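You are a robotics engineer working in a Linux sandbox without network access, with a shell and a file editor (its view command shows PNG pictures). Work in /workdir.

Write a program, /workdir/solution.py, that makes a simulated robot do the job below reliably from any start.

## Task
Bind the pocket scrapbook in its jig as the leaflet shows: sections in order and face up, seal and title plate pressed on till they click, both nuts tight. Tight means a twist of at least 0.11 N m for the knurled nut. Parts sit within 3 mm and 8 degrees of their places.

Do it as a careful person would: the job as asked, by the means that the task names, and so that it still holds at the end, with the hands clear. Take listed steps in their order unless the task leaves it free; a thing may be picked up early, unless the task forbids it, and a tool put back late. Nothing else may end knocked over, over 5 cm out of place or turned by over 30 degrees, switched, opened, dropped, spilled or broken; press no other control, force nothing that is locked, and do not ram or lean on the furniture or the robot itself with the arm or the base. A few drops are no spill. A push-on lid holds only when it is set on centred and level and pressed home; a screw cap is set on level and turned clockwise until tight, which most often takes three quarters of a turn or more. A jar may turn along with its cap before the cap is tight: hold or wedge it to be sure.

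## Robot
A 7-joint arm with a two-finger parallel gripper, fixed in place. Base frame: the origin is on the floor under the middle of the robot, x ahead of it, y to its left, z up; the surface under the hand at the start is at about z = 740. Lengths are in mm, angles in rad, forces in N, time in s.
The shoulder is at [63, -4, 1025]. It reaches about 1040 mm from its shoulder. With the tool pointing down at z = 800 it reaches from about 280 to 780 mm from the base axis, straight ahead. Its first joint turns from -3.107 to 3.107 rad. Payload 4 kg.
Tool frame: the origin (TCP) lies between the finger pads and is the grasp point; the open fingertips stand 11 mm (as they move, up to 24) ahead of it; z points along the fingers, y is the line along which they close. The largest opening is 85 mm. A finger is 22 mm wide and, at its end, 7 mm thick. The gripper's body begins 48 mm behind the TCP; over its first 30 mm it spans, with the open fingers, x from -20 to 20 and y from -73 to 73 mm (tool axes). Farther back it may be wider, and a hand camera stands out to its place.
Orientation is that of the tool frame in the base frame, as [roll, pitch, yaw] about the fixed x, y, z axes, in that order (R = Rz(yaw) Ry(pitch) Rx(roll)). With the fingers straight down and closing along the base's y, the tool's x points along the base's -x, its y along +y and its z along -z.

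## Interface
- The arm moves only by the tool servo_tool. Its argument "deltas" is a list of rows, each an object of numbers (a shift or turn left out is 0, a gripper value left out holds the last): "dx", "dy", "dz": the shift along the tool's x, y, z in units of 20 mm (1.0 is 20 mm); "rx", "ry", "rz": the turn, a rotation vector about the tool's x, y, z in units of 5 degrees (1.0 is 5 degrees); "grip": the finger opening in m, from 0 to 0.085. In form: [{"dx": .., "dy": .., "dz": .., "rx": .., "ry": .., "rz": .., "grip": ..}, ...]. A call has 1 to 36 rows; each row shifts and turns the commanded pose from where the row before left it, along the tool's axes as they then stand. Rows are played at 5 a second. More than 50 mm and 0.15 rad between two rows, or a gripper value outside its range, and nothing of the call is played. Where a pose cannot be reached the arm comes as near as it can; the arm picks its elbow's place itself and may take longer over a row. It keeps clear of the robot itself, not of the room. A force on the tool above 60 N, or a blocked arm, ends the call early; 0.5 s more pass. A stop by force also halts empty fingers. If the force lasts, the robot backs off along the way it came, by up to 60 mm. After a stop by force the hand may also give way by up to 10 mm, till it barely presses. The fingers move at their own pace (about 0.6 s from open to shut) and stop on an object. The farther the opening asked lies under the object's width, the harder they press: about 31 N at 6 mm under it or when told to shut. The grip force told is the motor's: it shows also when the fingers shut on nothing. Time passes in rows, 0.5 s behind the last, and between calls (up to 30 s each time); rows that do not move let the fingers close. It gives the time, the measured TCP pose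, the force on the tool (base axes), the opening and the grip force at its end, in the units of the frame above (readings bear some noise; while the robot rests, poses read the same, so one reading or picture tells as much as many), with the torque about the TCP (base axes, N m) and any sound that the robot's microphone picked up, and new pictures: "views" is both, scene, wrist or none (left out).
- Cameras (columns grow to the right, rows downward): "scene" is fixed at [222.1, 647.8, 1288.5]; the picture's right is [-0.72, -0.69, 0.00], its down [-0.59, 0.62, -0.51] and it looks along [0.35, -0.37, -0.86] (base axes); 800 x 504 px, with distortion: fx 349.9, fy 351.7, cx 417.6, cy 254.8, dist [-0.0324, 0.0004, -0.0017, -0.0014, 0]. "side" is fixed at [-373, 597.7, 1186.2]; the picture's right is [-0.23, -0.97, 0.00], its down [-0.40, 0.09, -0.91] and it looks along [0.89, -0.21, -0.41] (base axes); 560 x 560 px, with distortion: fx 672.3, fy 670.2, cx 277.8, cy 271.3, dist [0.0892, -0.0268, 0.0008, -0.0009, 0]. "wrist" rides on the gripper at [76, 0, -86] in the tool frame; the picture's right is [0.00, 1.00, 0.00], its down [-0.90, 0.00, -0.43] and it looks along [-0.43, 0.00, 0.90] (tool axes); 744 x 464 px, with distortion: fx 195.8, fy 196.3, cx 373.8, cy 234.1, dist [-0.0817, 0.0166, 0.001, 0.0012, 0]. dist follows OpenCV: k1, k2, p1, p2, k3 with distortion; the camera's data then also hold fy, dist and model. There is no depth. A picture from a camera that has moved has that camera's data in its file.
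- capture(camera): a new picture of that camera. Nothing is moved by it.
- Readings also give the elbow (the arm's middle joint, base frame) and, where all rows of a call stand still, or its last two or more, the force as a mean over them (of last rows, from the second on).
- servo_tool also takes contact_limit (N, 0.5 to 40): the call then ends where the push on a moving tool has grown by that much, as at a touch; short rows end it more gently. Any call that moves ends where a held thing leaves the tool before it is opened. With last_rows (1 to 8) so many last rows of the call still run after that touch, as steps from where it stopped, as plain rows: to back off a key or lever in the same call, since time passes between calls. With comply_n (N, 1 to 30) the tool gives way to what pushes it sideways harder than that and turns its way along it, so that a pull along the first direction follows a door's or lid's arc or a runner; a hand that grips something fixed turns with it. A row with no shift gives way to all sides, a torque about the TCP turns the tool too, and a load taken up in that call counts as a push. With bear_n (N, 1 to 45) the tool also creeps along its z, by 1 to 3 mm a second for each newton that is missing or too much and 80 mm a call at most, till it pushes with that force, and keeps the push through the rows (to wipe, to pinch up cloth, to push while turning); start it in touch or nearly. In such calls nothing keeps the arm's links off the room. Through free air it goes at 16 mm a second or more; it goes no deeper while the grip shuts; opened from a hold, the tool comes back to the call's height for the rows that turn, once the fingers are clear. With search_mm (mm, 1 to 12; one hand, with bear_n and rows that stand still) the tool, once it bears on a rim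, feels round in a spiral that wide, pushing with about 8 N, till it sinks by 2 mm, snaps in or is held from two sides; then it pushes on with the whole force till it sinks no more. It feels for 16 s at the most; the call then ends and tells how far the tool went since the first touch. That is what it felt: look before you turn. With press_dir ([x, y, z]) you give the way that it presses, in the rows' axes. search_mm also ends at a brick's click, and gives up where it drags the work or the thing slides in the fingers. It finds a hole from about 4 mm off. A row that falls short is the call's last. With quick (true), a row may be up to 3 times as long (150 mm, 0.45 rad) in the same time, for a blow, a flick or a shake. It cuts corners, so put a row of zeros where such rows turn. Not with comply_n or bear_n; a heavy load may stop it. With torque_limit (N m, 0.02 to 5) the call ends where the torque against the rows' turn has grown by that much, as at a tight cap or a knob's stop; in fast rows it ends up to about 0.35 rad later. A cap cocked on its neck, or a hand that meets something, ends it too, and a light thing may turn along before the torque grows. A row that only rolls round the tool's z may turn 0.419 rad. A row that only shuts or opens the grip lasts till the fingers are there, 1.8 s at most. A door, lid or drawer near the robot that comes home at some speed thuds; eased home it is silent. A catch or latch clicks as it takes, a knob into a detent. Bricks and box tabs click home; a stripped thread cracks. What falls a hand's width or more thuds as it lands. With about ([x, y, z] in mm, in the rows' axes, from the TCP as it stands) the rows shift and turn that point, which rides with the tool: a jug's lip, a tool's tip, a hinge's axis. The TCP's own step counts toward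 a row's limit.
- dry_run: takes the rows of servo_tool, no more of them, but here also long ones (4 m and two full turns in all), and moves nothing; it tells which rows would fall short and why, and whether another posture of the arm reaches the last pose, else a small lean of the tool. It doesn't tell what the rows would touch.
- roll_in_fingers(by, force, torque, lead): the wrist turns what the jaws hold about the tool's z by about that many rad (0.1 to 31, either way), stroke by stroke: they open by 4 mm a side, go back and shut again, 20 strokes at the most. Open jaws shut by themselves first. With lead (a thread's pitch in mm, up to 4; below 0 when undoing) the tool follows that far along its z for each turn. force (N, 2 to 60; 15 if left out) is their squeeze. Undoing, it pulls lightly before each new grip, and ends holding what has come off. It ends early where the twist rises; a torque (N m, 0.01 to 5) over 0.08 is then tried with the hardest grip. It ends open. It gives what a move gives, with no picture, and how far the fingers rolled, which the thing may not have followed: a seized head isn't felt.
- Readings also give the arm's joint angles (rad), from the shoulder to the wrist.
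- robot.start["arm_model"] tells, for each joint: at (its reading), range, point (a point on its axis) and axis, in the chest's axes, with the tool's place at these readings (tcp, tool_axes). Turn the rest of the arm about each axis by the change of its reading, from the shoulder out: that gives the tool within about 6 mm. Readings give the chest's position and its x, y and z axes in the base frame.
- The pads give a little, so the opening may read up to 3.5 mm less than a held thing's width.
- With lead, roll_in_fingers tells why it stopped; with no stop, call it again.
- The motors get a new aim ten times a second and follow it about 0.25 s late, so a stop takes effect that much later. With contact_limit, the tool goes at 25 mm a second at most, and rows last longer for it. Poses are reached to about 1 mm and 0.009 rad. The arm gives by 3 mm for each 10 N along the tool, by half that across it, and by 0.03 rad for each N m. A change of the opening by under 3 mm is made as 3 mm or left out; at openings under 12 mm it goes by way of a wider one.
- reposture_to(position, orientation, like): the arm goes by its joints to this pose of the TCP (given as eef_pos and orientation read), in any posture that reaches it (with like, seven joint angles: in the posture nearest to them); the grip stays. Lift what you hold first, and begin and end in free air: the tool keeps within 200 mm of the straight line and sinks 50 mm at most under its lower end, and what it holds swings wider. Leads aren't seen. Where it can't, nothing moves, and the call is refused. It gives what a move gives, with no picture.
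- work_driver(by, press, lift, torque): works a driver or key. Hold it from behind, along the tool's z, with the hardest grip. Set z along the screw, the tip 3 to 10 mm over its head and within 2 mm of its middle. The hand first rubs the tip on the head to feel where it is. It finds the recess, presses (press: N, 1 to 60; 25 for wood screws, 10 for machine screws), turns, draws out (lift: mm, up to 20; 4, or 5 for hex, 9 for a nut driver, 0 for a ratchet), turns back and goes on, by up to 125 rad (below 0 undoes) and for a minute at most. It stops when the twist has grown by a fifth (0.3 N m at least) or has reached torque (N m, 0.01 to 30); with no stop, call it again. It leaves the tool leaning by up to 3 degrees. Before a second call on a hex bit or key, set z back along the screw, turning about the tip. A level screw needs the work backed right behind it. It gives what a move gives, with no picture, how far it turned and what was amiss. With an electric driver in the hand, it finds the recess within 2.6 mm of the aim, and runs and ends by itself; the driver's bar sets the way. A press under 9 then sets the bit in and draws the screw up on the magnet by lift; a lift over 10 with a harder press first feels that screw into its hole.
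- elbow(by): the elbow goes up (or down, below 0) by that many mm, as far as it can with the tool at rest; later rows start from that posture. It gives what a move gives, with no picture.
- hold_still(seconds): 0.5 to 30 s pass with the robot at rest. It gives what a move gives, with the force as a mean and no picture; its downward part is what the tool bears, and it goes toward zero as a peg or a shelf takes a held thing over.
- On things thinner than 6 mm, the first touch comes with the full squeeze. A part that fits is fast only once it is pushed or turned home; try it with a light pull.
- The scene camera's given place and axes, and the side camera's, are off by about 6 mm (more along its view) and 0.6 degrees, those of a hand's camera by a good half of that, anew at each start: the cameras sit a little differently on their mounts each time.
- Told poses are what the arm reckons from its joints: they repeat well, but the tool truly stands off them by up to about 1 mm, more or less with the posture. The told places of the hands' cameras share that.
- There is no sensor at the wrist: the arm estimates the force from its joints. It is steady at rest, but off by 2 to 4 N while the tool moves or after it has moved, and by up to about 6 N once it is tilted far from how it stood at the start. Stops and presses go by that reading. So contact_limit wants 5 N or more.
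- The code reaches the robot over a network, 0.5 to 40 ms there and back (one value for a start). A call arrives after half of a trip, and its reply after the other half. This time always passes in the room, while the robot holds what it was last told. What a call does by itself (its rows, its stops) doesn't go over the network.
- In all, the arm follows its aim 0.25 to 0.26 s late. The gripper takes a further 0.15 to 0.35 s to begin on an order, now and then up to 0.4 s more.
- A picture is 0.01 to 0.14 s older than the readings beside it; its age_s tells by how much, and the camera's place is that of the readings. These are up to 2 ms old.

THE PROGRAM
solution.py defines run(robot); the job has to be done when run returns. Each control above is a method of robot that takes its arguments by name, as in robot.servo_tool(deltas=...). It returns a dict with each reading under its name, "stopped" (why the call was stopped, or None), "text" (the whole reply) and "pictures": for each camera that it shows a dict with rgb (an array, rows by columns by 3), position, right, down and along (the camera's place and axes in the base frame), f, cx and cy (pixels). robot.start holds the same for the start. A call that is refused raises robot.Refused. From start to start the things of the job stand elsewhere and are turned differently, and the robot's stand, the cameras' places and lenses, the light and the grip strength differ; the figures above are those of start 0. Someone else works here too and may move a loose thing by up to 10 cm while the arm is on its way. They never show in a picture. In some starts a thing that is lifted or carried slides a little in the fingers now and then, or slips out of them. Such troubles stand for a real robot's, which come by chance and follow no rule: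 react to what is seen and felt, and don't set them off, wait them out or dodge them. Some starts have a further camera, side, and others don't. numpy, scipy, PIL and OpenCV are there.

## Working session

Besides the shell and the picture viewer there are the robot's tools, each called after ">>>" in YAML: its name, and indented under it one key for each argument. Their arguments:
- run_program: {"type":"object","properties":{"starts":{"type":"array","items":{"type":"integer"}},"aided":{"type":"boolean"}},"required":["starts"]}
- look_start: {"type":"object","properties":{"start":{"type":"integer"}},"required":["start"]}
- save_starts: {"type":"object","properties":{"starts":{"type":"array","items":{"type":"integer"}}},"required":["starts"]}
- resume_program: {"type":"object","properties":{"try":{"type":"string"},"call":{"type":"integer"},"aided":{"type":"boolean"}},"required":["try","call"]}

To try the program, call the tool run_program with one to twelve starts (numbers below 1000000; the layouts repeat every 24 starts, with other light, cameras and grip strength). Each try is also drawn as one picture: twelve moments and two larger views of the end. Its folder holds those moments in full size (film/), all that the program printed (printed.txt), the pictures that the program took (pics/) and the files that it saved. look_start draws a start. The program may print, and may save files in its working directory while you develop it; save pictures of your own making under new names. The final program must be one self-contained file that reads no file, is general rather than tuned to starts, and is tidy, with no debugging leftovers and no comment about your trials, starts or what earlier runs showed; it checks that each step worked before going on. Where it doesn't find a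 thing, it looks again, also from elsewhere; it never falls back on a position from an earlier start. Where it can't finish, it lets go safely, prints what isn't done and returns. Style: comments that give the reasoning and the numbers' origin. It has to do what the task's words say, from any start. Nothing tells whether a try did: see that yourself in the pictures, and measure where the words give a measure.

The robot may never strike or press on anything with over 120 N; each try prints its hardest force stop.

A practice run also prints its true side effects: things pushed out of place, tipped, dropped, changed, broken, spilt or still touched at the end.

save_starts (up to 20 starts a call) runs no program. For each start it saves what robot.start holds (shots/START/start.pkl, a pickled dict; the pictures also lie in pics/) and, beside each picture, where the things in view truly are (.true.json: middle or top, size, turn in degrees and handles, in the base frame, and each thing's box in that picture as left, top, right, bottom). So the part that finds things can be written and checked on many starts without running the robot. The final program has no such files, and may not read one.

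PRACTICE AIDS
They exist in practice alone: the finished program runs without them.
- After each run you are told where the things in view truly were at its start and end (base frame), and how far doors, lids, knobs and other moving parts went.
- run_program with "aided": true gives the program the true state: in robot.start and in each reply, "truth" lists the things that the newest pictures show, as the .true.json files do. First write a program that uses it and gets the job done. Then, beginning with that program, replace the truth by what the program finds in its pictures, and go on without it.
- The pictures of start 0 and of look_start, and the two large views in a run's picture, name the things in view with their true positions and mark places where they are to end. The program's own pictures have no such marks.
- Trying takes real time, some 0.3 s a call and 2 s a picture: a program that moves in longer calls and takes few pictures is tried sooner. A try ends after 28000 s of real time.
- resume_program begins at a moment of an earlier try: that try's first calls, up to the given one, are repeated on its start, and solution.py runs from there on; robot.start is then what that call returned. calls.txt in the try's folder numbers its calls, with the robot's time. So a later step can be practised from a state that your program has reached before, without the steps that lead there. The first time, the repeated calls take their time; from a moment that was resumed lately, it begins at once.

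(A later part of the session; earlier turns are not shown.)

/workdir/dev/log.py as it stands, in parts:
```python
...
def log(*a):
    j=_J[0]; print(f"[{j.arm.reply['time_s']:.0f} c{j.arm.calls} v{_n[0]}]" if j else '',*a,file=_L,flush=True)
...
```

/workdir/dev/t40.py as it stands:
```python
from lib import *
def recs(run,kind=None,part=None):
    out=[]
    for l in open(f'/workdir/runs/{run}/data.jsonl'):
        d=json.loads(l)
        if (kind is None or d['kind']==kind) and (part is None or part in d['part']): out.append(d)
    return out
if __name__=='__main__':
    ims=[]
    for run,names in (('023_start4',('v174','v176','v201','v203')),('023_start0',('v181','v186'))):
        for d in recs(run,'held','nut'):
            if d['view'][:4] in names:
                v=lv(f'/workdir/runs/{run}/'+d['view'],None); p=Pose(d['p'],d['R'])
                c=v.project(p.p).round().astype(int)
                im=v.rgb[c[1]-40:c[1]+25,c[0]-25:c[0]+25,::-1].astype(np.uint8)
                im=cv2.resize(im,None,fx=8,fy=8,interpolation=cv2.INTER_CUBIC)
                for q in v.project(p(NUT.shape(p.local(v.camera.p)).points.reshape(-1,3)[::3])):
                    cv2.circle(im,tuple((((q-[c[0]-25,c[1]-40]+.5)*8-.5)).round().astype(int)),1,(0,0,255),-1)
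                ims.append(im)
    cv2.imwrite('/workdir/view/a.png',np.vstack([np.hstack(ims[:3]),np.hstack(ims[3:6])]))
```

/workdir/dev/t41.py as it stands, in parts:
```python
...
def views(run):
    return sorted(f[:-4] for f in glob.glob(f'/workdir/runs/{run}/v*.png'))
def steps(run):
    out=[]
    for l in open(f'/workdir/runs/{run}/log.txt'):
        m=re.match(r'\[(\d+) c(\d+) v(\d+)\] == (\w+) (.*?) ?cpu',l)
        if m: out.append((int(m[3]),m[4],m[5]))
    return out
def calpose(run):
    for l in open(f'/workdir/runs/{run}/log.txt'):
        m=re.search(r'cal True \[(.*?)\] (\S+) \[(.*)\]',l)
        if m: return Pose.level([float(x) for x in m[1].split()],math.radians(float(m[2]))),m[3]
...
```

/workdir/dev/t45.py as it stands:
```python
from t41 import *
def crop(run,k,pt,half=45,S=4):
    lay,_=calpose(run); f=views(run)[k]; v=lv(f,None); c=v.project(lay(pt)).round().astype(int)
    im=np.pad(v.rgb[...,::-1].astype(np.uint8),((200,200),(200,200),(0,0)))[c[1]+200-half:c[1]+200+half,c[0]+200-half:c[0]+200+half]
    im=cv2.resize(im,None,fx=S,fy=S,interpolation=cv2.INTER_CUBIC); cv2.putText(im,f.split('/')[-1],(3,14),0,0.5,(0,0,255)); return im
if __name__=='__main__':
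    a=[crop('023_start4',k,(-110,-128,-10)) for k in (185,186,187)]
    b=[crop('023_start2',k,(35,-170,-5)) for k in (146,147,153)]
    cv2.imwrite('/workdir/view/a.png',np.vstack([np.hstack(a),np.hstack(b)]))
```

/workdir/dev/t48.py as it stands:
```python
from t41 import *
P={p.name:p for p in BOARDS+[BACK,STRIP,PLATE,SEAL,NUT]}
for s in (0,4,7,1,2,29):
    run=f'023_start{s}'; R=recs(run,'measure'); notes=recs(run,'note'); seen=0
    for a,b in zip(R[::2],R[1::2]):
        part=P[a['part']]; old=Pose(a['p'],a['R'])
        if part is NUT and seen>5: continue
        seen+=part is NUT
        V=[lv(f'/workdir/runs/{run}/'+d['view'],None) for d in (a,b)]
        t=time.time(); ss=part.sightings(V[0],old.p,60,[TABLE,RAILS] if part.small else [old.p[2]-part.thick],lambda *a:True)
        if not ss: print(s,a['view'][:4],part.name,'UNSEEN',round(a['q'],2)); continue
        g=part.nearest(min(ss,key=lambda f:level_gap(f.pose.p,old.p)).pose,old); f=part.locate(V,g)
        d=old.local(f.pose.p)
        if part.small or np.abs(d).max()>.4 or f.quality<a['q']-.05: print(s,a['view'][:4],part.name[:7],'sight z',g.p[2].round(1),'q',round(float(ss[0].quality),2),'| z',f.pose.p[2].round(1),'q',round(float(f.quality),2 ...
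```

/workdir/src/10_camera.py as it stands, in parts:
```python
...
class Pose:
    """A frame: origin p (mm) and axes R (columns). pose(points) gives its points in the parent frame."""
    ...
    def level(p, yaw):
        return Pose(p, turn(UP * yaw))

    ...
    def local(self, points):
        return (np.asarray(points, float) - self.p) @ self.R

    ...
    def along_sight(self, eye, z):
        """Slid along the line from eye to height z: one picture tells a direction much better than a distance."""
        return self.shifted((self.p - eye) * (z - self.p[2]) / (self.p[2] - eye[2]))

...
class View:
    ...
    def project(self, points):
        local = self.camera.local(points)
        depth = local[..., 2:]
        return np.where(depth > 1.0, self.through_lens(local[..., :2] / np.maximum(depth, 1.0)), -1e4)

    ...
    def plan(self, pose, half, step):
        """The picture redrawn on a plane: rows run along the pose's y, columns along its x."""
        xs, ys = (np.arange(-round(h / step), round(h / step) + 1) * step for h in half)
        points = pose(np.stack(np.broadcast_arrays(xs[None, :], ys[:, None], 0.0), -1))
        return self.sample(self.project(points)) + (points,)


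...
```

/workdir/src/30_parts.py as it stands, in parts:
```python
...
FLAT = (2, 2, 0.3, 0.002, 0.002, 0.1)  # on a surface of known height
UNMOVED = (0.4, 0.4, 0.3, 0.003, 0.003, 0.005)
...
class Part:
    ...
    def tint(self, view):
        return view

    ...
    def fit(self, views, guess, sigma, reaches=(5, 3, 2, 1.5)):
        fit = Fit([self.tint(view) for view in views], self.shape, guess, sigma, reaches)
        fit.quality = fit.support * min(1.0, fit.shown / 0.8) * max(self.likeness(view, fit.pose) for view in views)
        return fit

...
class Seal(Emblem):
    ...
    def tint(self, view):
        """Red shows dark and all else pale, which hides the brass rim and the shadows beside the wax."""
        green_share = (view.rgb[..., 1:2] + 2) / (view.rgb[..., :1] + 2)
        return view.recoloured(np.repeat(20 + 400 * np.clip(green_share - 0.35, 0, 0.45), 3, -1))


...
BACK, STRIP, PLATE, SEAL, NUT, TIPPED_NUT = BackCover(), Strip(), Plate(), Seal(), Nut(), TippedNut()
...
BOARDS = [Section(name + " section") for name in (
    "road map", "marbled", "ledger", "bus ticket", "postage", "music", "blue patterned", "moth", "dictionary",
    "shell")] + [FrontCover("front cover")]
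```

```bash
cd /workdir; grep -h -B1 "grasp nut" runs/023*/log.txt | grep -v '^--' | cut -c1-150 | head -50; cd dev; python t48.py 2>&1 | head -60
```

```text
[885 c578 v176]   measure q 0.9 (75.1,121.6,750.5 y0.1 t0.0) from (74.3,120.6,747.2 y0.1 t0.2)
[886 c579 v176]  grasp nut (75.1,121.6,750.5 y0.1 t0.0) side 60 cost 6.0 lean [0. 6.] roll 7 doubt 3.1 w 0.1
[902 c592 v179]   measure q 0.8 (104.8,5.1,753.6 y0.1 t0.0) from (105.2,4.3,751.4 y0.1 t0.0)
[904 c593 v179]  grasp nut (104.8,5.1,753.6 y0.1 t0.0) side 45 cost 0.0 lean [-0. -0.] roll 0 doubt 3.1 w 0.1
[953 c616 v184]   measure q 0.77 (-148.8,123.9,750.4 y0.1 t0.0) from (-150.0,122.4,742.3 y0.1 t0.4)
[954 c617 v184]  grasp nut (-148.8,123.9,750.4 y0.1 t0.0) side 45 cost 0.0 lean [0. 0.] roll -25 doubt 1.2 w 0.1
[1030 c654 v195]   measure q 0.77 (104.1,5.3,753.5 y0.1 t0.0) from (104.7,5.8,756.6 y0.1 t0.3)
[1031 c655 v195]  grasp nut (104.1,5.3,753.5 y0.1 t0.0) side 45 cost 0.0 lean [0. 0.] roll 0 doubt 1.2 w 0.1
[1093 c686 v205]   measure q 0.89 (86.7,-78.5,753.5 y0.1 t0.0) from (87.3,-78.2,755.6 y0.1 t0.2)
[1095 c687 v205]  grasp nut (86.7,-78.5,753.5 y0.1 t0.0) side 15 cost 0.0 lean [ 0. -0.] roll -26 doubt 1.3 w 0.1
[1107 c696 v208]   measure q 0.87 (-68.9,-132.9,750.5 y0.1 t0.0) from (-69.5,-133.7,746.6 y0.1 t0.3)
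[1109 c697 v208]  grasp nut (-68.9,-132.9,750.5 y0.1 t0.0) side 45 cost 0.0 lean [ 0. -0.] roll -4 doubt 1.9 w 0.1
[1163 c732 v221]   measure q 0.88 (87.3,-78.1,753.5 y0.1 t0.0) from (87.1,-78.1,753.2 y0.1 t0.1)
[1164 c733 v221]  grasp nut (87.3,-78.1,753.5 y0.1 t0.0) side 45 cost 0.0 lean [ 0. -0.] roll 4 doubt 1.3 w 0.1
[1172 c740 v223]   measure q 0.87 (86.8,-77.9,753.7 y0.1 t0.0) from (88.3,-78.3,758.4 y0.1 t0.3)
[1174 c741 v223]  grasp nut (86.8,-77.9,753.7 y0.1 t0.0) side 345 cost 0.0 lean [0. 0.] roll -56 doubt 1.3 w 0.1
[1184 c748 v225]   measure q 0.81 (87.6,-78.4,753.7 y0.1 t0.0) from (87.9,-78.7,750.2 y0.1 t0.4)
[1185 c749 v225]  grasp nut (87.6,-78.4,753.7 y0.1 t0.0) side 105 cost 0.0 lean [-0.  0.] roll 64 doubt 1.3 w 0.1
[1233 c781 v237]   measure q 0.82 (-155.4,-130.2,753.5 y0.1 t0.0) from (-155.4,-130.4,752.3 y0.1 t0.2)
[1234 c782 v237]  grasp nut (-155.4,-130.2,753.5 y0.1 t0.0) side 60 cost 0.0 lean [ 0. -0.] roll 2 doubt 1.3 w 0.1
[1286 c814 v249]   measure q 0.86 (-155.7,-129.4,753.6 y0.1 t0.0) from (-155.9,-130.0,750.8 y0.1 t0.1)
[1287 c815 v249]  grasp nut (-155.7,-129.4,753.6 y0.1 t0.0) side 60 cost 0.0 lean [-0. -0.] roll 2 doubt 1.0 w 0.1
[1330 c841 v258]   measure q 0.82 (-155.5,-130.2,755.7 y0.1 t0.4) from (-155.9,-130.9,752.2 y0.1 t0.2)
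[1332 c842 v258]  grasp nut (-155.5,-130.2,755.7 y0.1 t0.4) side 60 cost 0.0 lean [-0.  0.] roll 2 doubt 1.0 w 0.1
[849 c591 v199]   measure q 0.86 (-114.5,149.2,750.5 y0.3 t0.0) from (-114.3,149.5,749.6 y0.3 t0.2)
[850 c592 v199]  grasp nut (-114.5,149.2,750.5 y0.3 t0.0) side 300 cost 0.0 lean [-0.  0.] roll -128 doubt 4.2 w 0.1
[957 c649 v210]   measure q 0.67 (-111.5,33.8,753.6 y0.3 t0.0) from (-110.7,35.1,758.1 y0.3 t0.2)
[958 c650 v210]  grasp nut (-111.5,33.8,753.6 y0.3 t0.0) side 60 cost 0.0 lean [-0. -0.] roll -3 doubt 1.9 w 0.1
[759 c537 v172]   measure q 0.74 (128.0,-183.5,750.6 y90.1 t0.0) from (127.2,-184.5,744.7 y90.1 t0.2)
[760 c538 v172]  grasp nut (128.0,-183.5,750.6 y90.1 t0.0) side 300 cost 0.0 lean [0. 0.] roll 6 doubt 1.7 w 0.1
[925 c611 v195]   measure q 0.74 (-406.5,113.2,748.4 y90.1 t0.6) from (-407.0,112.9,746.5 y90.1 t0.1)
[927 c612 v195]  grasp nut (-406.5,113.2,748.4 y90.1 t0.6) side 270 cost 10.0 lean [ -0. -10.] roll -93 doubt 4.1 w 0.1
[948 c627 v199]   measure q 0.6 (-286.6,57.0,753.5 y90.1 t0.0) from (-287.1,55.1,741.7 y90.1 t0.2)
[949 c628 v199]  grasp nut (-286.6,57.0,753.5 y90.1 t0.0) side 345 cost 0.0 lean [-0.  0.] roll -4 doubt 1.4 w 0.1
[1152 c705 v215]   measure q 0.65 (-113.5,33.3,740.3 y90.1 t0.3) from (-112.8,34.7,746.5 y90.1 t0.2)
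[1153 c706 v215]  grasp nut (-113.5,33.3,740.3 y90.1 t0.3) side 330 cost 0.0 lean [ 0. -0.] roll 0 doubt 1.4 w 0.1
[1161 c713 v217]   measure q 0.73 (-112.8,36.3,753.6 y90.1 t0.0) from (-114.9,36.4,743.3 y90.1 t0.2)
[1162 c714 v217]  grasp nut (-112.8,36.3,753.6 y90.1 t0.0) side 285 cost 0.0 lean [-0. -0.] roll -45 doubt 1.4 w 0.1
[880 c608 v191]   measure q 0.83 (-249.2,220.2,753.4 y-6.2 t0.0) from (-247.7,221.4,748.3 y-6.2 t0.3)
[891 c611 v191]  grasp nut (-249.2,220.2,753.4 y-6.2 t0.0) side 300 cost 3.0 lean [ 0. -3.] roll -148 doubt 1.4 w 0.1
[911 c626 v195]   measure q 0.72 (-312.8,42.1,738.7 y-6.2 t0.3) from (-312.6,43.3,743.3 y-6.2 t0.2)
[912 c627 v195]  grasp nut (-312.8,42.1,738.7 y-6.2 t0.3) side 90 cost 0.0 lean [-0.  0.] roll -1 doubt 0.8 w 0.1
[920 c634 v197]   measure q 0.53 (-310.1,43.7,741.1 y-6.2 t0.4) from (-309.4,43.3,738.3 y-6.2 t0.2)
[922 c635 v197]  grasp nut (-310.1,43.7,741.1 y-6.2 t0.4) side 135 cost 0.0 lean [-0. -0.] roll 44 doubt 0.8 w 0.1
[1307 c903 v326]   measure q 0.81 (-312.5,45.6,753.5 y-6.2 t0.0) from (-311.7,46.1,756.9 y-6.2 t0.0)
[1308 c904 v326]  grasp nut (-312.5,45.6,753.5 y-6.2 t0.0) side 45 cost 0.0 lean [ 0. -0.] roll -46 doubt 5.1 w 0.1
[1416 c956 v341]   measure q 0.81 (152.4,-28.0,753.6 y-6.2 t0.0) from (152.8,-27.6,755.1 y-6.2 t0.2)
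[1417 c957 v341]  grasp nut (152.4,-28.0,753.6 y-6.2 t0.0) side 45 cost 0.0 lean [0. 0.] roll -3 doubt 5.1 w 0.1
0 v145 title p sight z 756.0 q 0.7 | z 756.0 q 0.75 old 0.75 [-0.02 -0.   -0.01] -0.0 0.5s
0 v154 seal sight z 758.1 q 0.76 | z 758.1 q 0.72 old 0.72 [ 0. -0. -0.] 0.4 0.2s
0 v174 nut sight z 750.5 q 0.62 | z 750.5 q 0.9 old 0.9 [0.   0.01 0.  ] 0.0 0.1s
0 v177 nut sight z 750.5 q 0.74 | z 753.6 q 0.82 old 0.8 [-0.02  0.04 -0.01] -0.0 0.1s
0 v182 nut sight z 750.5 q 0.78 | z 750.4 q 0.77 old 0.77 [0.02 0.   0.  ] 0.0 0.1s
0 v193 nut sight z 761.5 q 0.84 | z 753.5 q 0.78 old 0.77 [0.01 0.   0.  ] 0.0 0.1s
0 v203 nut sight z 750.5 q 0.84 | z 753.5 q 0.89 old 0.89 [ 0. -0. -0.] -0.0 0.1s
0 v206 nut sight z 750.5 q 0.9 | z 750.5 q 0.87 old 0.87 [0. 0. 0.] -0.0 0.1s
4 v069 postage sight z 755.5 q 0.8 | z 756.0 q 0.84 old 0.85 [ 0.16 -0.25  0.59] 0.1 0.2s
4 v127 title p sight z 756.0 q 0.67 | z 756.0 q 0.75 old 0.75 [ 0. -0.  0.] -0.0 0.5s
4 v142 seal UNSEEN 0.61
4 v170 nut sight z 750.5 q 0.73 | z 750.6 q 0.75 old 0.74 [-0.02 -0.01 -0.01] -0.0 0.1s
4 v193 nut sight z 750.5 q 0.73 | z 750.5 q 0.71 old 0.74 [-0.02 -1.89  2.07] 0.0 0.1s
4 v197 nut sight z 750.5 q 0.74 | z 742.3 q 0.69 old 0.6 [ -1.79   0.59 -11.23] 0.0 0.1s
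4 v213 nut sight z 750.5 q 0.84 | z 756.0 q 0.75 old 0.65 [ 3.79 -1.62 15.59] -0.0 0.1s
4 v215 nut sight z 750.5 q 0.76 | z 753.6 q 0.73 old 0.73 [ 0.   -0.02  0.  ] -0.0 0.1s
7 v146 title p sight z 745.0 q 0.62 | z 751.0 q 0.74 old 0.74 [-2.9  -0.04 -4.91] -0.0 0.5s
7 v169 seal sight z 758.0 q 0.63 | z 758.1 q 0.59 old 0.59 [-0.01  0.   -0.  ] -0.5 0.2s
7 v189 nut sight z 750.5 q 0.93 | z 753.4 q 0.82 old 0.83 [-0.01 -0.    0.01] -0.0 0.1s
7 v193 nut sight z 750.5 q 0.8 | z 753.6 q 0.73 old 0.72 [ 0.61  3.62 14.89] 0.0 0.1s
7 v195 nut sight z 750.5 q 0.58 | z 753.5 q 0.65 old 0.53 [-2.59  1.93 12.42] -0.0 0.1s
7 v324 nut UNSEEN 0.81
7 v339 nut sight z 750.5 q 0.52 | z 753.6 q 0.81 old 0.81 [ 0. -0. -0.] -0.0 0.1s
1 v123 title p sight z 756.0 q 0.68 | z 755.8 q 0.79 old 0.79 [0. 0. 0.] -0.0 0.4s
1 v125 title p sight z 745.0 q 0.72 | z 751.3 q 0.8 old 0.8 [ 0.24  0.01 -0.46] 0.0 0.5s
1 v136 title p sight z 745.0 q 0.89 | z 748.1 q 0.83 old 0.83 [-0.  0. -0.] -0.0 0.5s
1 v175 seal sight z 758.0 q 0.51 | z 758.1 q 0.61 old 0.6 [ 0.02 -0.    0.02] -1.2 0.2s
1 v197 nut sight z 750.5 q 0.61 | z 750.5 q 0.86 old 0.86 [-0. -0.  0.] 0.0 0.1s
1 v208 nut sight z 750.5 q 0.65 | z 753.6 q 0.66 old 0.67 [-0.01  0.   -0.  ] -0.0 0.1s
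2 v145 title p sight z 745.0 q 0.76 | z 756.1 q 0.81 old 0.81 [-0.01  0.   -0.  ] -0.0 0.5s
2 v192 title p sight z 756.0 q 0.81 | z 753.2 q 0.74 old 0.74 [ 0.11 -0.01  0.33] -0.0 0.5s
2 v210 title p sight z 756.0 q 0.61 | z 751.2 q 0.56 old 0.41 [ 0.04 -1.42 -0.5 ] -11.4 0.5s
2 v212 title p sight z 756.0 q 0.73 | z 751.2 q 0.61 old 0.47 [-0.55 -2.08  3.16] -11.0 0.4s
2 v220 title plate UNSEEN 0.44
2 v228 title p sight z 756.0 q 0.65 | z 756.1 q 0.55 old 0.56 [ 0.01  0.01 -0.01] 0.0 0.4s
2 v231 title p sight z 745.0 q 0.67 | z 734.3 q 0.68 old 0.6 [-2.89 -0.26 -8.14] 2.9 0.5s
2 v237 title p sight z 756.0 q 0.65 | z 751.6 q 0.66 old 0.67 [-0.06 -0.02  0.22] -0.0 0.5s
2 v240 title p sight z 745.0 q 0.83 | z 747.8 q 0.81 old 0.8 [-0.  0. -0.] 0.0 0.5s
2 v246 title p sight z 756.1 q 0.79 | z 747.8 q 0.7 old 0.8 [-1.82  0.2   8.74] -0.3 0.5s
2 v249 title p sight z 756.1 q 0.79 | z 744.9 q 0.75 old 0.75 [-0.01  0.   -0.01] 0.0 0.5s
2 v251 title p sight z 756.1 q 0.72 | z 744.9 q 0.76 old 0.76 [-0.01 -0.    0.01] 0.0 0.5s
2 v257 title p sight z 756.0 q 0.61 | z 753.4 q 0.68 old 0.69 [-0.19 -0.01 -0.35] -0.1 0.5s
2 v260 title p sight z 756.1 q 0.76 | z 745.0 q 0.77 old 0.77 [-0.01  0.    0.  ] 0.0 0.5s
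2 v267 title p sight z 745.0 q 0.61 | z 745.0 q 0.71 old 0.7 [-1.08 -0.31 -2.79] -0.3 0.5s
2 v269 title p sight z 745.0 q 0.76 | z 745.0 q 0.79 old 0.79 [-0.   -0.03 -0.  ] 0.3 0.5s
```

```bash
cd /workdir/dev; cat > t51.py <<'E'
from t41 import *
P={p.name:p for p in BOARDS+[BACK,STRIP,PLATE,SEAL,NUT]}
ims=[]
for s,k in ((4,'v197'),(4,'v213'),(4,'v193'),(7,'v146'),(7,'v324'),(4,'v142')):
    run=f'023_start{s}'; R=recs(run,'measure')
    for a,b in zip(R[::2],R[1::2]):
        if a['view'][:4]!=k: continue
        part=P[a['part']]; old=Pose(a['p'],a['R'])
        V=[lv(f'/workdir/runs/{run}/'+d['view'],None) for d in (a,b)]
        col=[]
        for v in V:
            c=v.project(old.p).round().astype(int)
            im=v.rgb[c[1]-30:c[1]+30,c[0]-30:c[0]+30,::-1].astype(np.uint8)
            col.append(cv2.resize(im,None,fx=4,fy=4,interpolation=cv2.INTER_CUBIC))
        ims.append(np.vstack(col))
cv2.imwrite('/workdir/view/a.png',np.hstack(ims))
E
python t51.py
```

```text
(no output)
```

View /workdir/view/a.png

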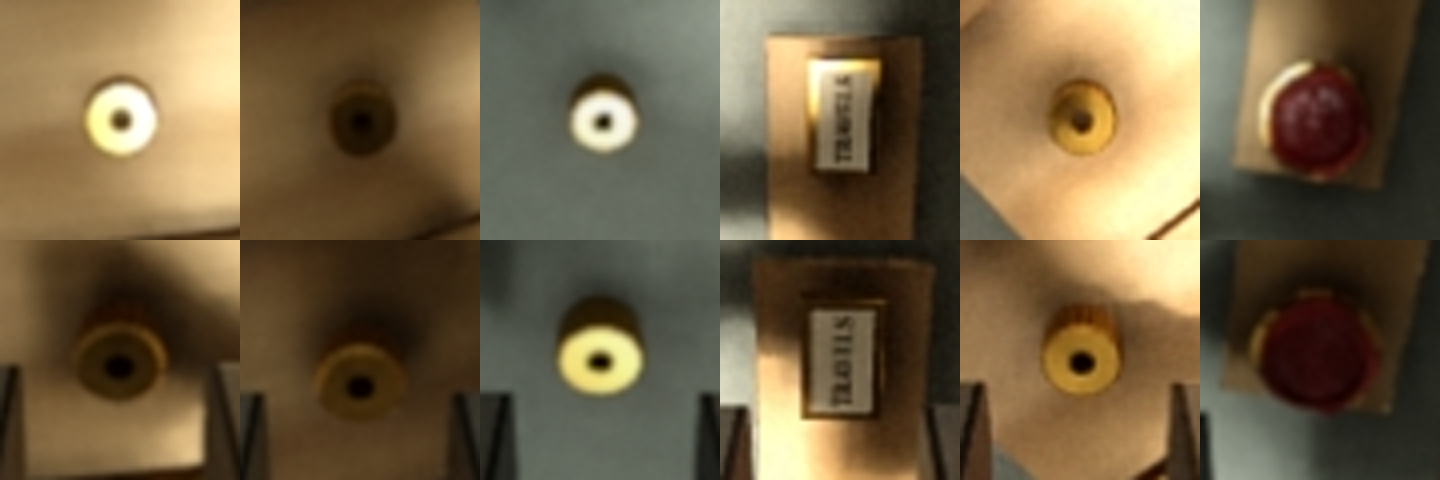

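```bash
cd /workdir/dev; cat > t52.py <<'E'
from t41 import *
P={p.name:p for p in BOARDS+[BACK,STRIP,PLATE,SEAL,NUT]}
for s in (0,4,7,1,2,29):
    run=f'023_start{s}'; R=recs(run,'measure'); seen=0
    for a,b in zip(R[::2],R[1::2]):
        part=P[a['part']]; old=Pose(a['p'],a['R'])
        if not part.small or seen>6: continue
        seen+=1
        V=[lv(f'/workdir/runs/{run}/'+d['view'],None) for d in (a,b)]
        g=part.fit(V[:1],Pose.level(old.p,old.yaw),FLAT).pose; eye=V[0].camera.p
        zs=np.arange(740+part.thick-2,751+part.thick+10,1.0)
        q=[part.fit(V[1:],g.along_sight(eye,z),UNMOVED,(1.5,)).quality for z in zs]
        def ncc(z):
            A=[]
            for v in V:
                rgb,seen_,pts=part.tint(v).plan(g.along_sight(eye,z),np.array(part.half)*0.9,0.6)
                l=np.log(np.maximum(rgb.mean(-1),0)+20); l=cv2.GaussianBlur(l,(0,0),1)-cv2.GaussianBlur(l,(0,0),5)
                A.append(l.ravel())
            return np.corrcoef(A)[0,1]
        n=[ncc(z) for z in zs]
        print(s,a['view'][:4],part.name[:5],'old',round(old.p[2]-part.thick,1),'q',zs[np.argmax(q)]-part.thick,round(max(q),2),'ncc',zs[np.argmax(n)]-part.thick,round(max(n),2),' '.join(str(int(x*9.99)) for x in q))
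E
python t52.py
```

```text
0 v145 title old 751.0 q 749.0 0.74 ncc 754.0 0.72 6 6 6 6 6 6 6 6 6 5 6 7 7 7 7 7 6 6 5 5 4 4 4
0 v154 seal old 751.1 q 752.0 0.83 ncc 749.0 0.85 3 3 3 3 3 4 4 4 4 5 6 6 7 7 8 8 7 5 3 2 3 3 2
0 v174 nut old 740.0 q 740.0 0.89 ncc 738.0 0.91 8 8 8 8 8 8 8 8 8 7 7 7 5 5 5 4 2 1 2 1 0 0 0
0 v177 nut old 743.1 q 744.0 0.84 ncc 746.0 0.78 2 4 6 7 8 8 8 8 7 6 6 4 1 3 0 0 0 0 0 0 0 0 0
0 v182 nut old 739.9 q 738.0 0.76 ncc 740.0 0.96 7 7 7 7 6 6 5 3 1 1 0 0 0 0 0 0 0 0 0 0 0 0 0
0 v193 nut old 743.0 q 742.0 0.84 ncc 745.0 0.68 4 4 6 8 8 8 8 8 7 7 6 5 3 0 0 0 0 0 0 0 0 0 0
0 v203 nut old 743.0 q 742.0 0.92 ncc 745.0 0.72 3 6 8 9 9 9 9 8 8 7 7 5 3 1 0 0 0 0 0 0 0 0 0
4 v127 title old 751.0 q 749.0 0.78 ncc 756.0 0.8 4 4 4 4 5 5 5 6 7 7 7 7 7 7 7 7 6 6 5 5 5 5 4
4 v142 seal old 750.9 q 753.0 0.64 ncc 747.0 0.68 4 3 3 3 3 3 4 4 5 5 5 5 6 6 6 6 5 2 2 1 1 1 0
4 v170 nut old 740.1 q 742.0 0.82 ncc 740.0 0.74 5 6 7 8 8 7 7 4 3 2 2 1 0 0 0 0 0 0 0 0 0 0 0
4 v193 nut old 737.9 q 738.0 0.74 ncc 742.0 0.99 7 6 7 6 6 6 5 5 5 4 3 3 3 3 3 3 3 1 0 0 0 0 0
4 v197 nut old 743.0 q 745.0 0.67 ncc 741.0 0.35 0 0 0 0 2 4 5 6 6 6 6 4 3 2 0 0 0 0 0 0 0 0 0
4 v213 nut old 729.8 q 744.0 0.75 ncc 747.0 0.66 2 3 3 5 6 7 7 7 7 5 4 3 2 1 0 0 0 0 0 0 0 0 0
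4 v215 nut old 743.1 q 744.0 0.69 ncc 746.0 0.8 1 1 2 5 6 6 6 6 6 5 3 3 3 2 1 0 0 0 0 0 0 0 0
7 v146 title old 750.9 q 748.0 0.55 ncc 755.0 0.77 3 3 3 4 4 5 5 5 5 5 5 5 5 5 5 4 4 5 5 4 4 4 4
7 v169 seal old 751.1 q 753.0 0.63 ncc 748.0 0.57 2 3 3 3 3 3 3 3 3 3 4 4 5 5 6 6 5 3 2 2 2 2 2
7 v189 nut old 742.9 q 743.0 0.58 ncc 743.0 0.87 4 5 5 5 5 5 5 5 5 3 2 2 1 2 1 0 0 0 0 0 0 0 0
7 v193 nut old 728.2 q 743.0 0.74 ncc 742.0 0.35 0 2 3 4 5 7 7 6 5 4 2 0 0 0 0 0 0 0 0 0 0 0 0
7 v195 nut old 730.6 q 746.0 0.63 ncc 744.0 0.47 1 3 4 5 6 5 5 5 6 4 3 1 1 0 0 0 0 0 0 0 0 0 0
7 v324 nut old 743.0 q 747.0 0.78 ncc 745.0 0.83 3 4 5 6 6 7 6 6 7 7 6 6 2 1 0 0 0 0 0 0 0 0 0
7 v339 nut old 743.1 q 742.0 0.82 ncc 745.0 0.84 0 2 6 8 8 7 7 7 6 6 5 1 0 0 0 0 0 0 0 0 0 0 0
1 v123 title old 750.8 q 745.0 0.74 ncc 755.0 0.71 4 4 4 5 6 7 7 7 7 7 7 7 6 6 6 5 6 6 6 6 5 4 4
1 v125 title old 746.7 q 748.0 0.84 ncc 752.0 0.8 6 6 7 7 7 7 7 6 6 7 8 8 7 7 6 6 6 5 5 4 3 3 2
1 v136 title old 743.1 q 742.0 0.89 ncc 744.0 0.94 7 7 7 8 8 8 8 8 7 6 5 5 3 3 3 3 2 2 2 3 3 2 0
1 v175 seal old 751.1 q 754.0 0.7 ncc 752.0 0.51 4 3 3 3 3 3 3 3 3 3 4 5 5 5 6 6 6 6 5 3 1 1 0
1 v197 nut old 740.0 q 739.0 0.83 ncc 741.0 0.73 8 8 8 7 7 6 5 1 1 0 0 0 0 0 0 0 0 0 0 0 0 0 0
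1 v208 nut old 743.1 q 745.0 0.72 ncc 745.0 0.73 0 1 2 5 6 7 7 7 7 6 5 4 1 1 0 0 0 0 0 0 0 0 0
2 v145 title old 751.1 q 748.0 0.85 ncc 753.0 0.87 6 7 7 7 7 7 7 7 6 6 8 8 8 8 8 7 7 7 6 5 5 5 4
2 v192 title old 747.9 q 748.0 0.68 ncc 750.0 0.83 0 0 0 0 0 0 1 2 6 6 6 6 6 6 6 5 5 4 0 0 0 0 0
2 v210 title old 746.7 q 739.0 0.39 ncc 749.0 0.92 2 3 3 2 1 0 0 0 0 0 0 0 0 0 0 0 0 0 0 0 0 0 0
2 v212 title old 743.0 q 738.0 0.23 ncc 749.0 0.91 2 1 1 1 1 0 0 0 0 0 1 0 0 0 0 0 0 0 0 0 0 0 0
2 v220 title old 747.8 q 749.0 0.23 ncc 748.0 0.92 1 1 2 1 1 0 0 0 0 0 1 2 1 0 0 0 0 0 0 0 0 0 0
2 v228 title old 751.1 q 750.0 0.27 ncc 752.0 0.9 0 0 0 0 0 0 0 0 0 0 0 0 2 2 1 0 0 0 0 0 0 0 0
2 v231 title old 737.4 q 738.0 0.53 ncc 744.0 0.92 5 4 4 4 4 4 4 4 4 3 2 0 0 0 0 0 0 0 0 0 0 0 0
```

```bash
cd /workdir; grep -n "screw_on" runs/023_start4/log.txt; sed -n '/== screw_on/,$p' runs/023_start4/log.txt | grep -v "note\|STOP" | cut -c1-170 | head -120
```

```text
221:[750 c529 v168] == screw_on cpu 58
231:[785 c551 v175]   feel screw_on True above goal 5.9 side [-0.17  0.08] F [-0.7, 0.1, 1.8]
234:[814 c561 v177]   feel screw_on True above goal 4.8 side [-0.24 -0.46] F [-0.3, 0.2, 1.5]
237:[846 c571 v179]   feel screw_on True above goal 4.9 side [ 0.16 -0.16] F [0.9, -0.1, 2.4]
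240:[875 c580 v181]   feel screw_on True above goal 5.2 side [ 0.19 -0.24] F [1.0, 0.5, 1.6]
273:[981 c645 v202]   feel screw_on True above goal 5.3 side [0.31 0.18] F [1.2, -0.4, 2.6]
276:[1011 c655 v204]   feel screw_on True above goal 5.5 side [ 0.29 -0.03] F [1.0, 0.5, 2.5]
279:[1042 c664 v206]   feel screw_on True above goal 5.6 side [ 0.34 -0.21] F [0.8, -0.6, 2.5]
282:[1072 c673 v208]   feel screw_on True above goal 5.9 side [-0.15 -0.21] F [0.0, 1.1, 1.8]
285:[1100 c683 v210]   feel screw_on True above goal 6.0 side [ 0.4  -0.06] F [0.3, 0.0, 0.5]
288:[1132 c693 v212]   feel screw_on True above goal 4.8 side [ 0.17 -0.19] F [0.1, 0.4, 0.7]
304:[1188 c726 v220]   feel screw_on True above goal 5.2 side [ 0.42 -0.23] F [0.9, 0.7, 0.8]
307:[1219 c736 v222]   feel screw_on True above goal 5.3 side [-0.3  -0.18] F [1.6, -0.3, 1.4]
310:[1249 c745 v224]   feel screw_on True above goal 3.6 side [ 0.27 -0.02] F [0.6, 0.5, 1.3]
316:[1449 c754 v226] == screw_on cpu 70
[750 c529 v168] == screw_on cpu 58
[759 c537 v172]   measure q 0.74 (128.0,-183.5,750.6 y90.1 t0.0) from (127.2,-184.5,744.7 y90.1 t0.2)
[760 c538 v172]  grasp nut (128.0,-183.5,750.6 y90.1 t0.0) side 300 cost 0.0 lean [0. 0.] roll 6 doubt 1.7 w 0.1
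[764 c541 v172]   grip 6 14.8 [0.9, 0.2, -0.8]
[765 c543 v173]   hold [-0.41  0.97 -0.  ] [0.17 0.14 0.11] sup 0.86 op 14.8
[768 c545 v174]   book (-0.1,0.8,758.0 y0.6 t0.0)
[782 c548 v175]   hold [-0.02  0.91  0.06] [0.18 0.14 0.11] sup 0.96 op 14.8
[785 c551 v175]   feel screw_on True above goal 5.9 side [-0.17  0.08] F [-0.7, 0.1, 1.8]
[798 c555 v176]   book (0.0,0.7,757.9 y0.4 t0.0)
[810 c558 v177]   hold [-0.24  1.62  0.2 ] [0.18 0.14 0.11] sup 0.96 op 14.8
[814 c561 v177]   feel screw_on True above goal 4.8 side [-0.24 -0.46] F [-0.3, 0.2, 1.5]
[829 c565 v178]   book (-0.1,0.8,758.1 y0.4 t0.0)
[842 c568 v179]   hold [-0.23  1.78  0.39] [0.19 0.14 0.11] sup 0.94 op 14.8
[846 c571 v179]   feel screw_on True above goal 4.9 side [ 0.16 -0.16] F [0.9, -0.1, 2.4]
[859 c575 v180]   book (-0.1,0.7,758.0 y0.4 t0.0)
[872 c578 v181]   hold [-0.34  1.53  0.47] [0.19 0.14 0.11] sup 0.96 op 14.8
[875 c580 v181]   feel screw_on True above goal 5.2 side [ 0.19 -0.24] F [1.0, 0.5, 1.6]
[884 c582 v181] SETBACK stopped in row 36: the held thing left the tool; the commanded pose is now the measured one
[890 c585 v182]   FORGET nut (123.4,-178.9,759.8 y90.1 t0.8)
[905 c595 v187]   FORGET nut (-110.7,-128.2,752.6 y90.1 t0.2)
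[906 c597 v188]   FORGET nut (-118.9,-124.6,763.9 y90.1 t0.1)
[925 c611 v195]   measure q 0.74 (-406.5,113.2,748.4 y90.1 t0.6) from (-407.0,112.9,746.5 y90.1 t0.1)
[927 c612 v195]  grasp nut (-406.5,113.2,748.4 y90.1 t0.6) side 270 cost 10.0 lean [ -0. -10.] roll -93 doubt 4.1 w 0.1
[930 c615 v195]   grip 6 14.8 [-0.3, -0.2, 4.1]
[932 c617 v196]   hold [-0.1   1.71 -2.08] [0.39 0.2  0.05] sup 0.89 op 14.8
[938 c619 v196]   feel set_aside True above goal 2.0 side [0.08 0.04] F [2.3, 1.1, 2.3]
[940 c621 v196]  set aside at (-288.2,60.8,753.5 y36.2 t0.0)
[948 c627 v199]   measure q 0.6 (-286.6,57.0,753.5 y90.1 t0.0) from (-287.1,55.1,741.7 y90.1 t0.2)
[949 c628 v199]  grasp nut (-286.6,57.0,753.5 y90.1 t0.0) side 345 cost 0.0 lean [-0.  0.] roll -4 doubt 1.4 w 0.1
[953 c631 v199]   grip 6 15.1 [1.0, -0.5, 0.3]
[954 c633 v200]   hold [-1.2   1.25  0.4 ] [ 0.02 -0.3   0.07] sup 0.86 op 15.1
[961 c635 v201]   book (-0.1,0.9,758.0 y0.8 t0.0)
[973 c638 v202]   hold [-1.53  0.86  0.45] [ 0.02 -0.3   0.07] sup 0.96 op 14.8
[981 c645 v202]   feel screw_on True above goal 5.3 side [0.31 0.18] F [1.2, -0.4, 2.6]
[995 c649 v203]   book (0.0,0.7,757.9 y0.4 t0.0)
[1007 c652 v204]   hold [-1.45  0.84  0.56] [ 0.02 -0.3   0.07] sup 0.95 op 14.8
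[1011 c655 v204]   feel screw_on True above goal 5.5 side [ 0.29 -0.03] F [1.0, 0.5, 2.5]
[1026 c659 v205]   book (-0.0,0.7,757.9 y0.3 t0.0)
[1040 c662 v206]   hold [-1.51  1.12  0.8 ] [ 0.02 -0.29  0.07] sup 0.93 op 14.8
[1042 c664 v206]   feel screw_on True above goal 5.6 side [ 0.34 -0.21] F [0.8, -0.6, 2.5]
[1056 c668 v207]   book (0.0,0.9,757.9 y0.4 t0.0)
[1069 c671 v208]   hold [-1.47  0.85  0.93] [ 0.02 -0.28  0.07] sup 0.94 op 14.8
[1072 c673 v208]   feel screw_on True above goal 5.9 side [-0.15 -0.21] F [0.0, 1.1, 1.8]
[1085 c677 v209]   book (-0.1,0.8,758.0 y0.7 t0.0)
[1096 c680 v210]   hold [-0.98  1.11  1.05] [ 0.02 -0.28  0.07] sup 0.95 op 14.8
[1100 c683 v210]   feel screw_on True above goal 6.0 side [ 0.4  -0.06] F [0.3, 0.0, 0.5]
[1114 c687 v211]   book (-0.1,1.2,758.0 y0.8 t0.0)
[1128 c690 v212]   hold [-1.05  0.99  1.2 ] [ 0.02 -0.28  0.07] sup 0.94 op 14.8
[1132 c693 v212]   feel screw_on True above goal 4.8 side [ 0.17 -0.19] F [0.1, 0.4, 0.7]
[1133 c694 v212] SETBACK the nut doesn't go onto its post
[1143 c697 v212]   feel set_aside True above goal 3.8 side [ 0.42 -0.46] F [0.7, -0.2, 1.2]
[1145 c699 v212]  set aside at (-113.4,37.4,753.5 y-8.7 t0.0)
[1152 c705 v215]   measure q 0.65 (-113.5,33.3,740.3 y90.1 t0.3) from (-112.8,34.7,746.5 y90.1 t0.2)
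[1153 c706 v215]  grasp nut (-113.5,33.3,740.3 y90.1 t0.3) side 330 cost 0.0 lean [ 0. -0.] roll 0 doubt 1.4 w 0.1
[1155 c708 v215]   feel take True above goal 11.9 side [ 0.33 -0.57] F [0.5, 0.2, 2.4]
[1161 c713 v217]   measure q 0.73 (-112.8,36.3,753.6 y90.1 t0.0) from (-114.9,36.4,743.3 y90.1 t0.2)
[1162 c714 v217]  grasp nut (-112.8,36.3,753.6 y90.1 t0.0) side 285 cost 0.0 lean [-0. -0.] roll -45 doubt 1.4 w 0.1
[1166 c717 v217]   grip 6 14.8 [1.0, -0.2, 0.8]
[1167 c719 v218]   hold [-0.31  0.22  0.06] [-0.19 -0.02  0.12] sup 0.89 op 14.8
[1173 c721 v219]   book (0.0,0.8,757.9 y0.6 t0.0)
[1185 c724 v220]   hold [0.4  0.54 0.01] [-0.2  -0.02  0.12] sup 0.96 op 14.8
[1188 c726 v220]   feel screw_on True above goal 5.2 side [ 0.42 -0.23] F [0.9, 0.7, 0.8]
[1201 c730 v221]   book (-0.0,1.0,758.0 y0.4 t0.0)
[1216 c733 v222]   hold [0.31 0.69 0.02] [-0.2  -0.02  0.12] sup 0.96 op 14.8
[1219 c736 v222]   feel screw_on True above goal 5.3 side [-0.3  -0.18] F [1.6, -0.3, 1.4]
[1234 c740 v223]   book (-0.0,0.9,757.9 y0.3 t0.0)
[1246 c743 v224]   hold [-0.15  2.33  0.18] [-0.2  -0.02  0.12] sup 0.87 op 14.8
[1249 c745 v224]   feel screw_on True above goal 3.6 side [ 0.27 -0.02] F [0.6, 0.5, 1.3]
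[1284 c746 v224]   roll (-17.9,35.8,842.1 y-110.7 t0.5) ['fingers rolled: 9.006', 'strokes: 4'] ['fingers rolled']
[1354 c748 v224]   roll (-18.2,35.3,844.4 y-70.1 t1.0) ['fingers rolled: 14.992', 'strokes: 6'] ['fingers rolled']
[1424 c749 v224]   roll (-18.5,35.2,843.3 y-29.3 t1.9) ['fingers rolled: 14.992', 'strokes: 6'] ['fingers rolled']
[1447 c750 v224]   roll (-17.7,34.9,843.0 y-112.1 t1.6) ['fingers rolled: 1.239', 'strokes: 4', 'stopped: the twist at the wrist rose to the torque asked for'] ['fingers 
[1449 c754 v226] == screw_on cpu 70
[1483 c772 v235] SETBACK the nut is not in sight
[1498 c783 v240]   FORGET nut (-116.5,-125.9,760.7 y90.1 t0.4)
[1499 c785 v241]   FORGET nut (-108.9,-129.1,750.1 y90.1 t0.2)
[1528 c803 v250] SETBACK the nut is not in sight
[1558 c822 v259] SETBACK the nut is not in sight
[1589 c841 v268] SETBACK the nut is not in sight
[1619 c860 v277] SETBACK the nut is not in sight
[1649 c879 v286] SETBACK the nut is not in sight
[1680 c898 v295] SETBACK the nut is not in sight
[1710 c917 v304] SETBACK the nut is not in sight
[1711 c918 v304] == rise 60 cpu 91
[1712 c919 v304] END cpu 91
```

```bash
cd /workdir/dev; ls ../runs/023_start4 | sed -n '330,350p' | tr '\n' ' '; cat > t53.py <<'E'
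from t45 import *
ims=[]
for run in ('023_start4','023_start0','023_start7'):
    vs=views(run); st=steps(run); k=[v for v,kind,n in st if kind=='screw_on'][0]
    row=[crop(run,i,(0,0,52),half=90,S=2.5) for i in (k-2,k-1)]
    ims.append(np.vstack(row))
    for i in (k-2,k-1):
        v=lv(vs[i],None); print(calpose(run)[0].local(v.camera.p))
cv2.imwrite('/workdir/view/a.png',np.hstack(ims))
E
python t53.py
```

```text
v160_close_in.png v161_close_in.json v161_close_in.png v162_close_in.json v162_close_in.png v163_check_hold.json v163_check_hold.png v164_approach.json v164_approach.png v165_check_hold.json v165_check_hold.png v166_view_book.json v166_view_book.png v167_view_book.json v167_view_book.png v168_find.json v168_find.png v169_find.json v169_find.png v170_close_in.json v170_close_in.png [-22.95  76.08 183.55]
[-67.58  45.07 184.05]
[-20.21  66.27 201.07]
[-65.45  35.78 197.17]
[-17.27  74.34 184.35]
[-62.58  44.26 183.45]
```

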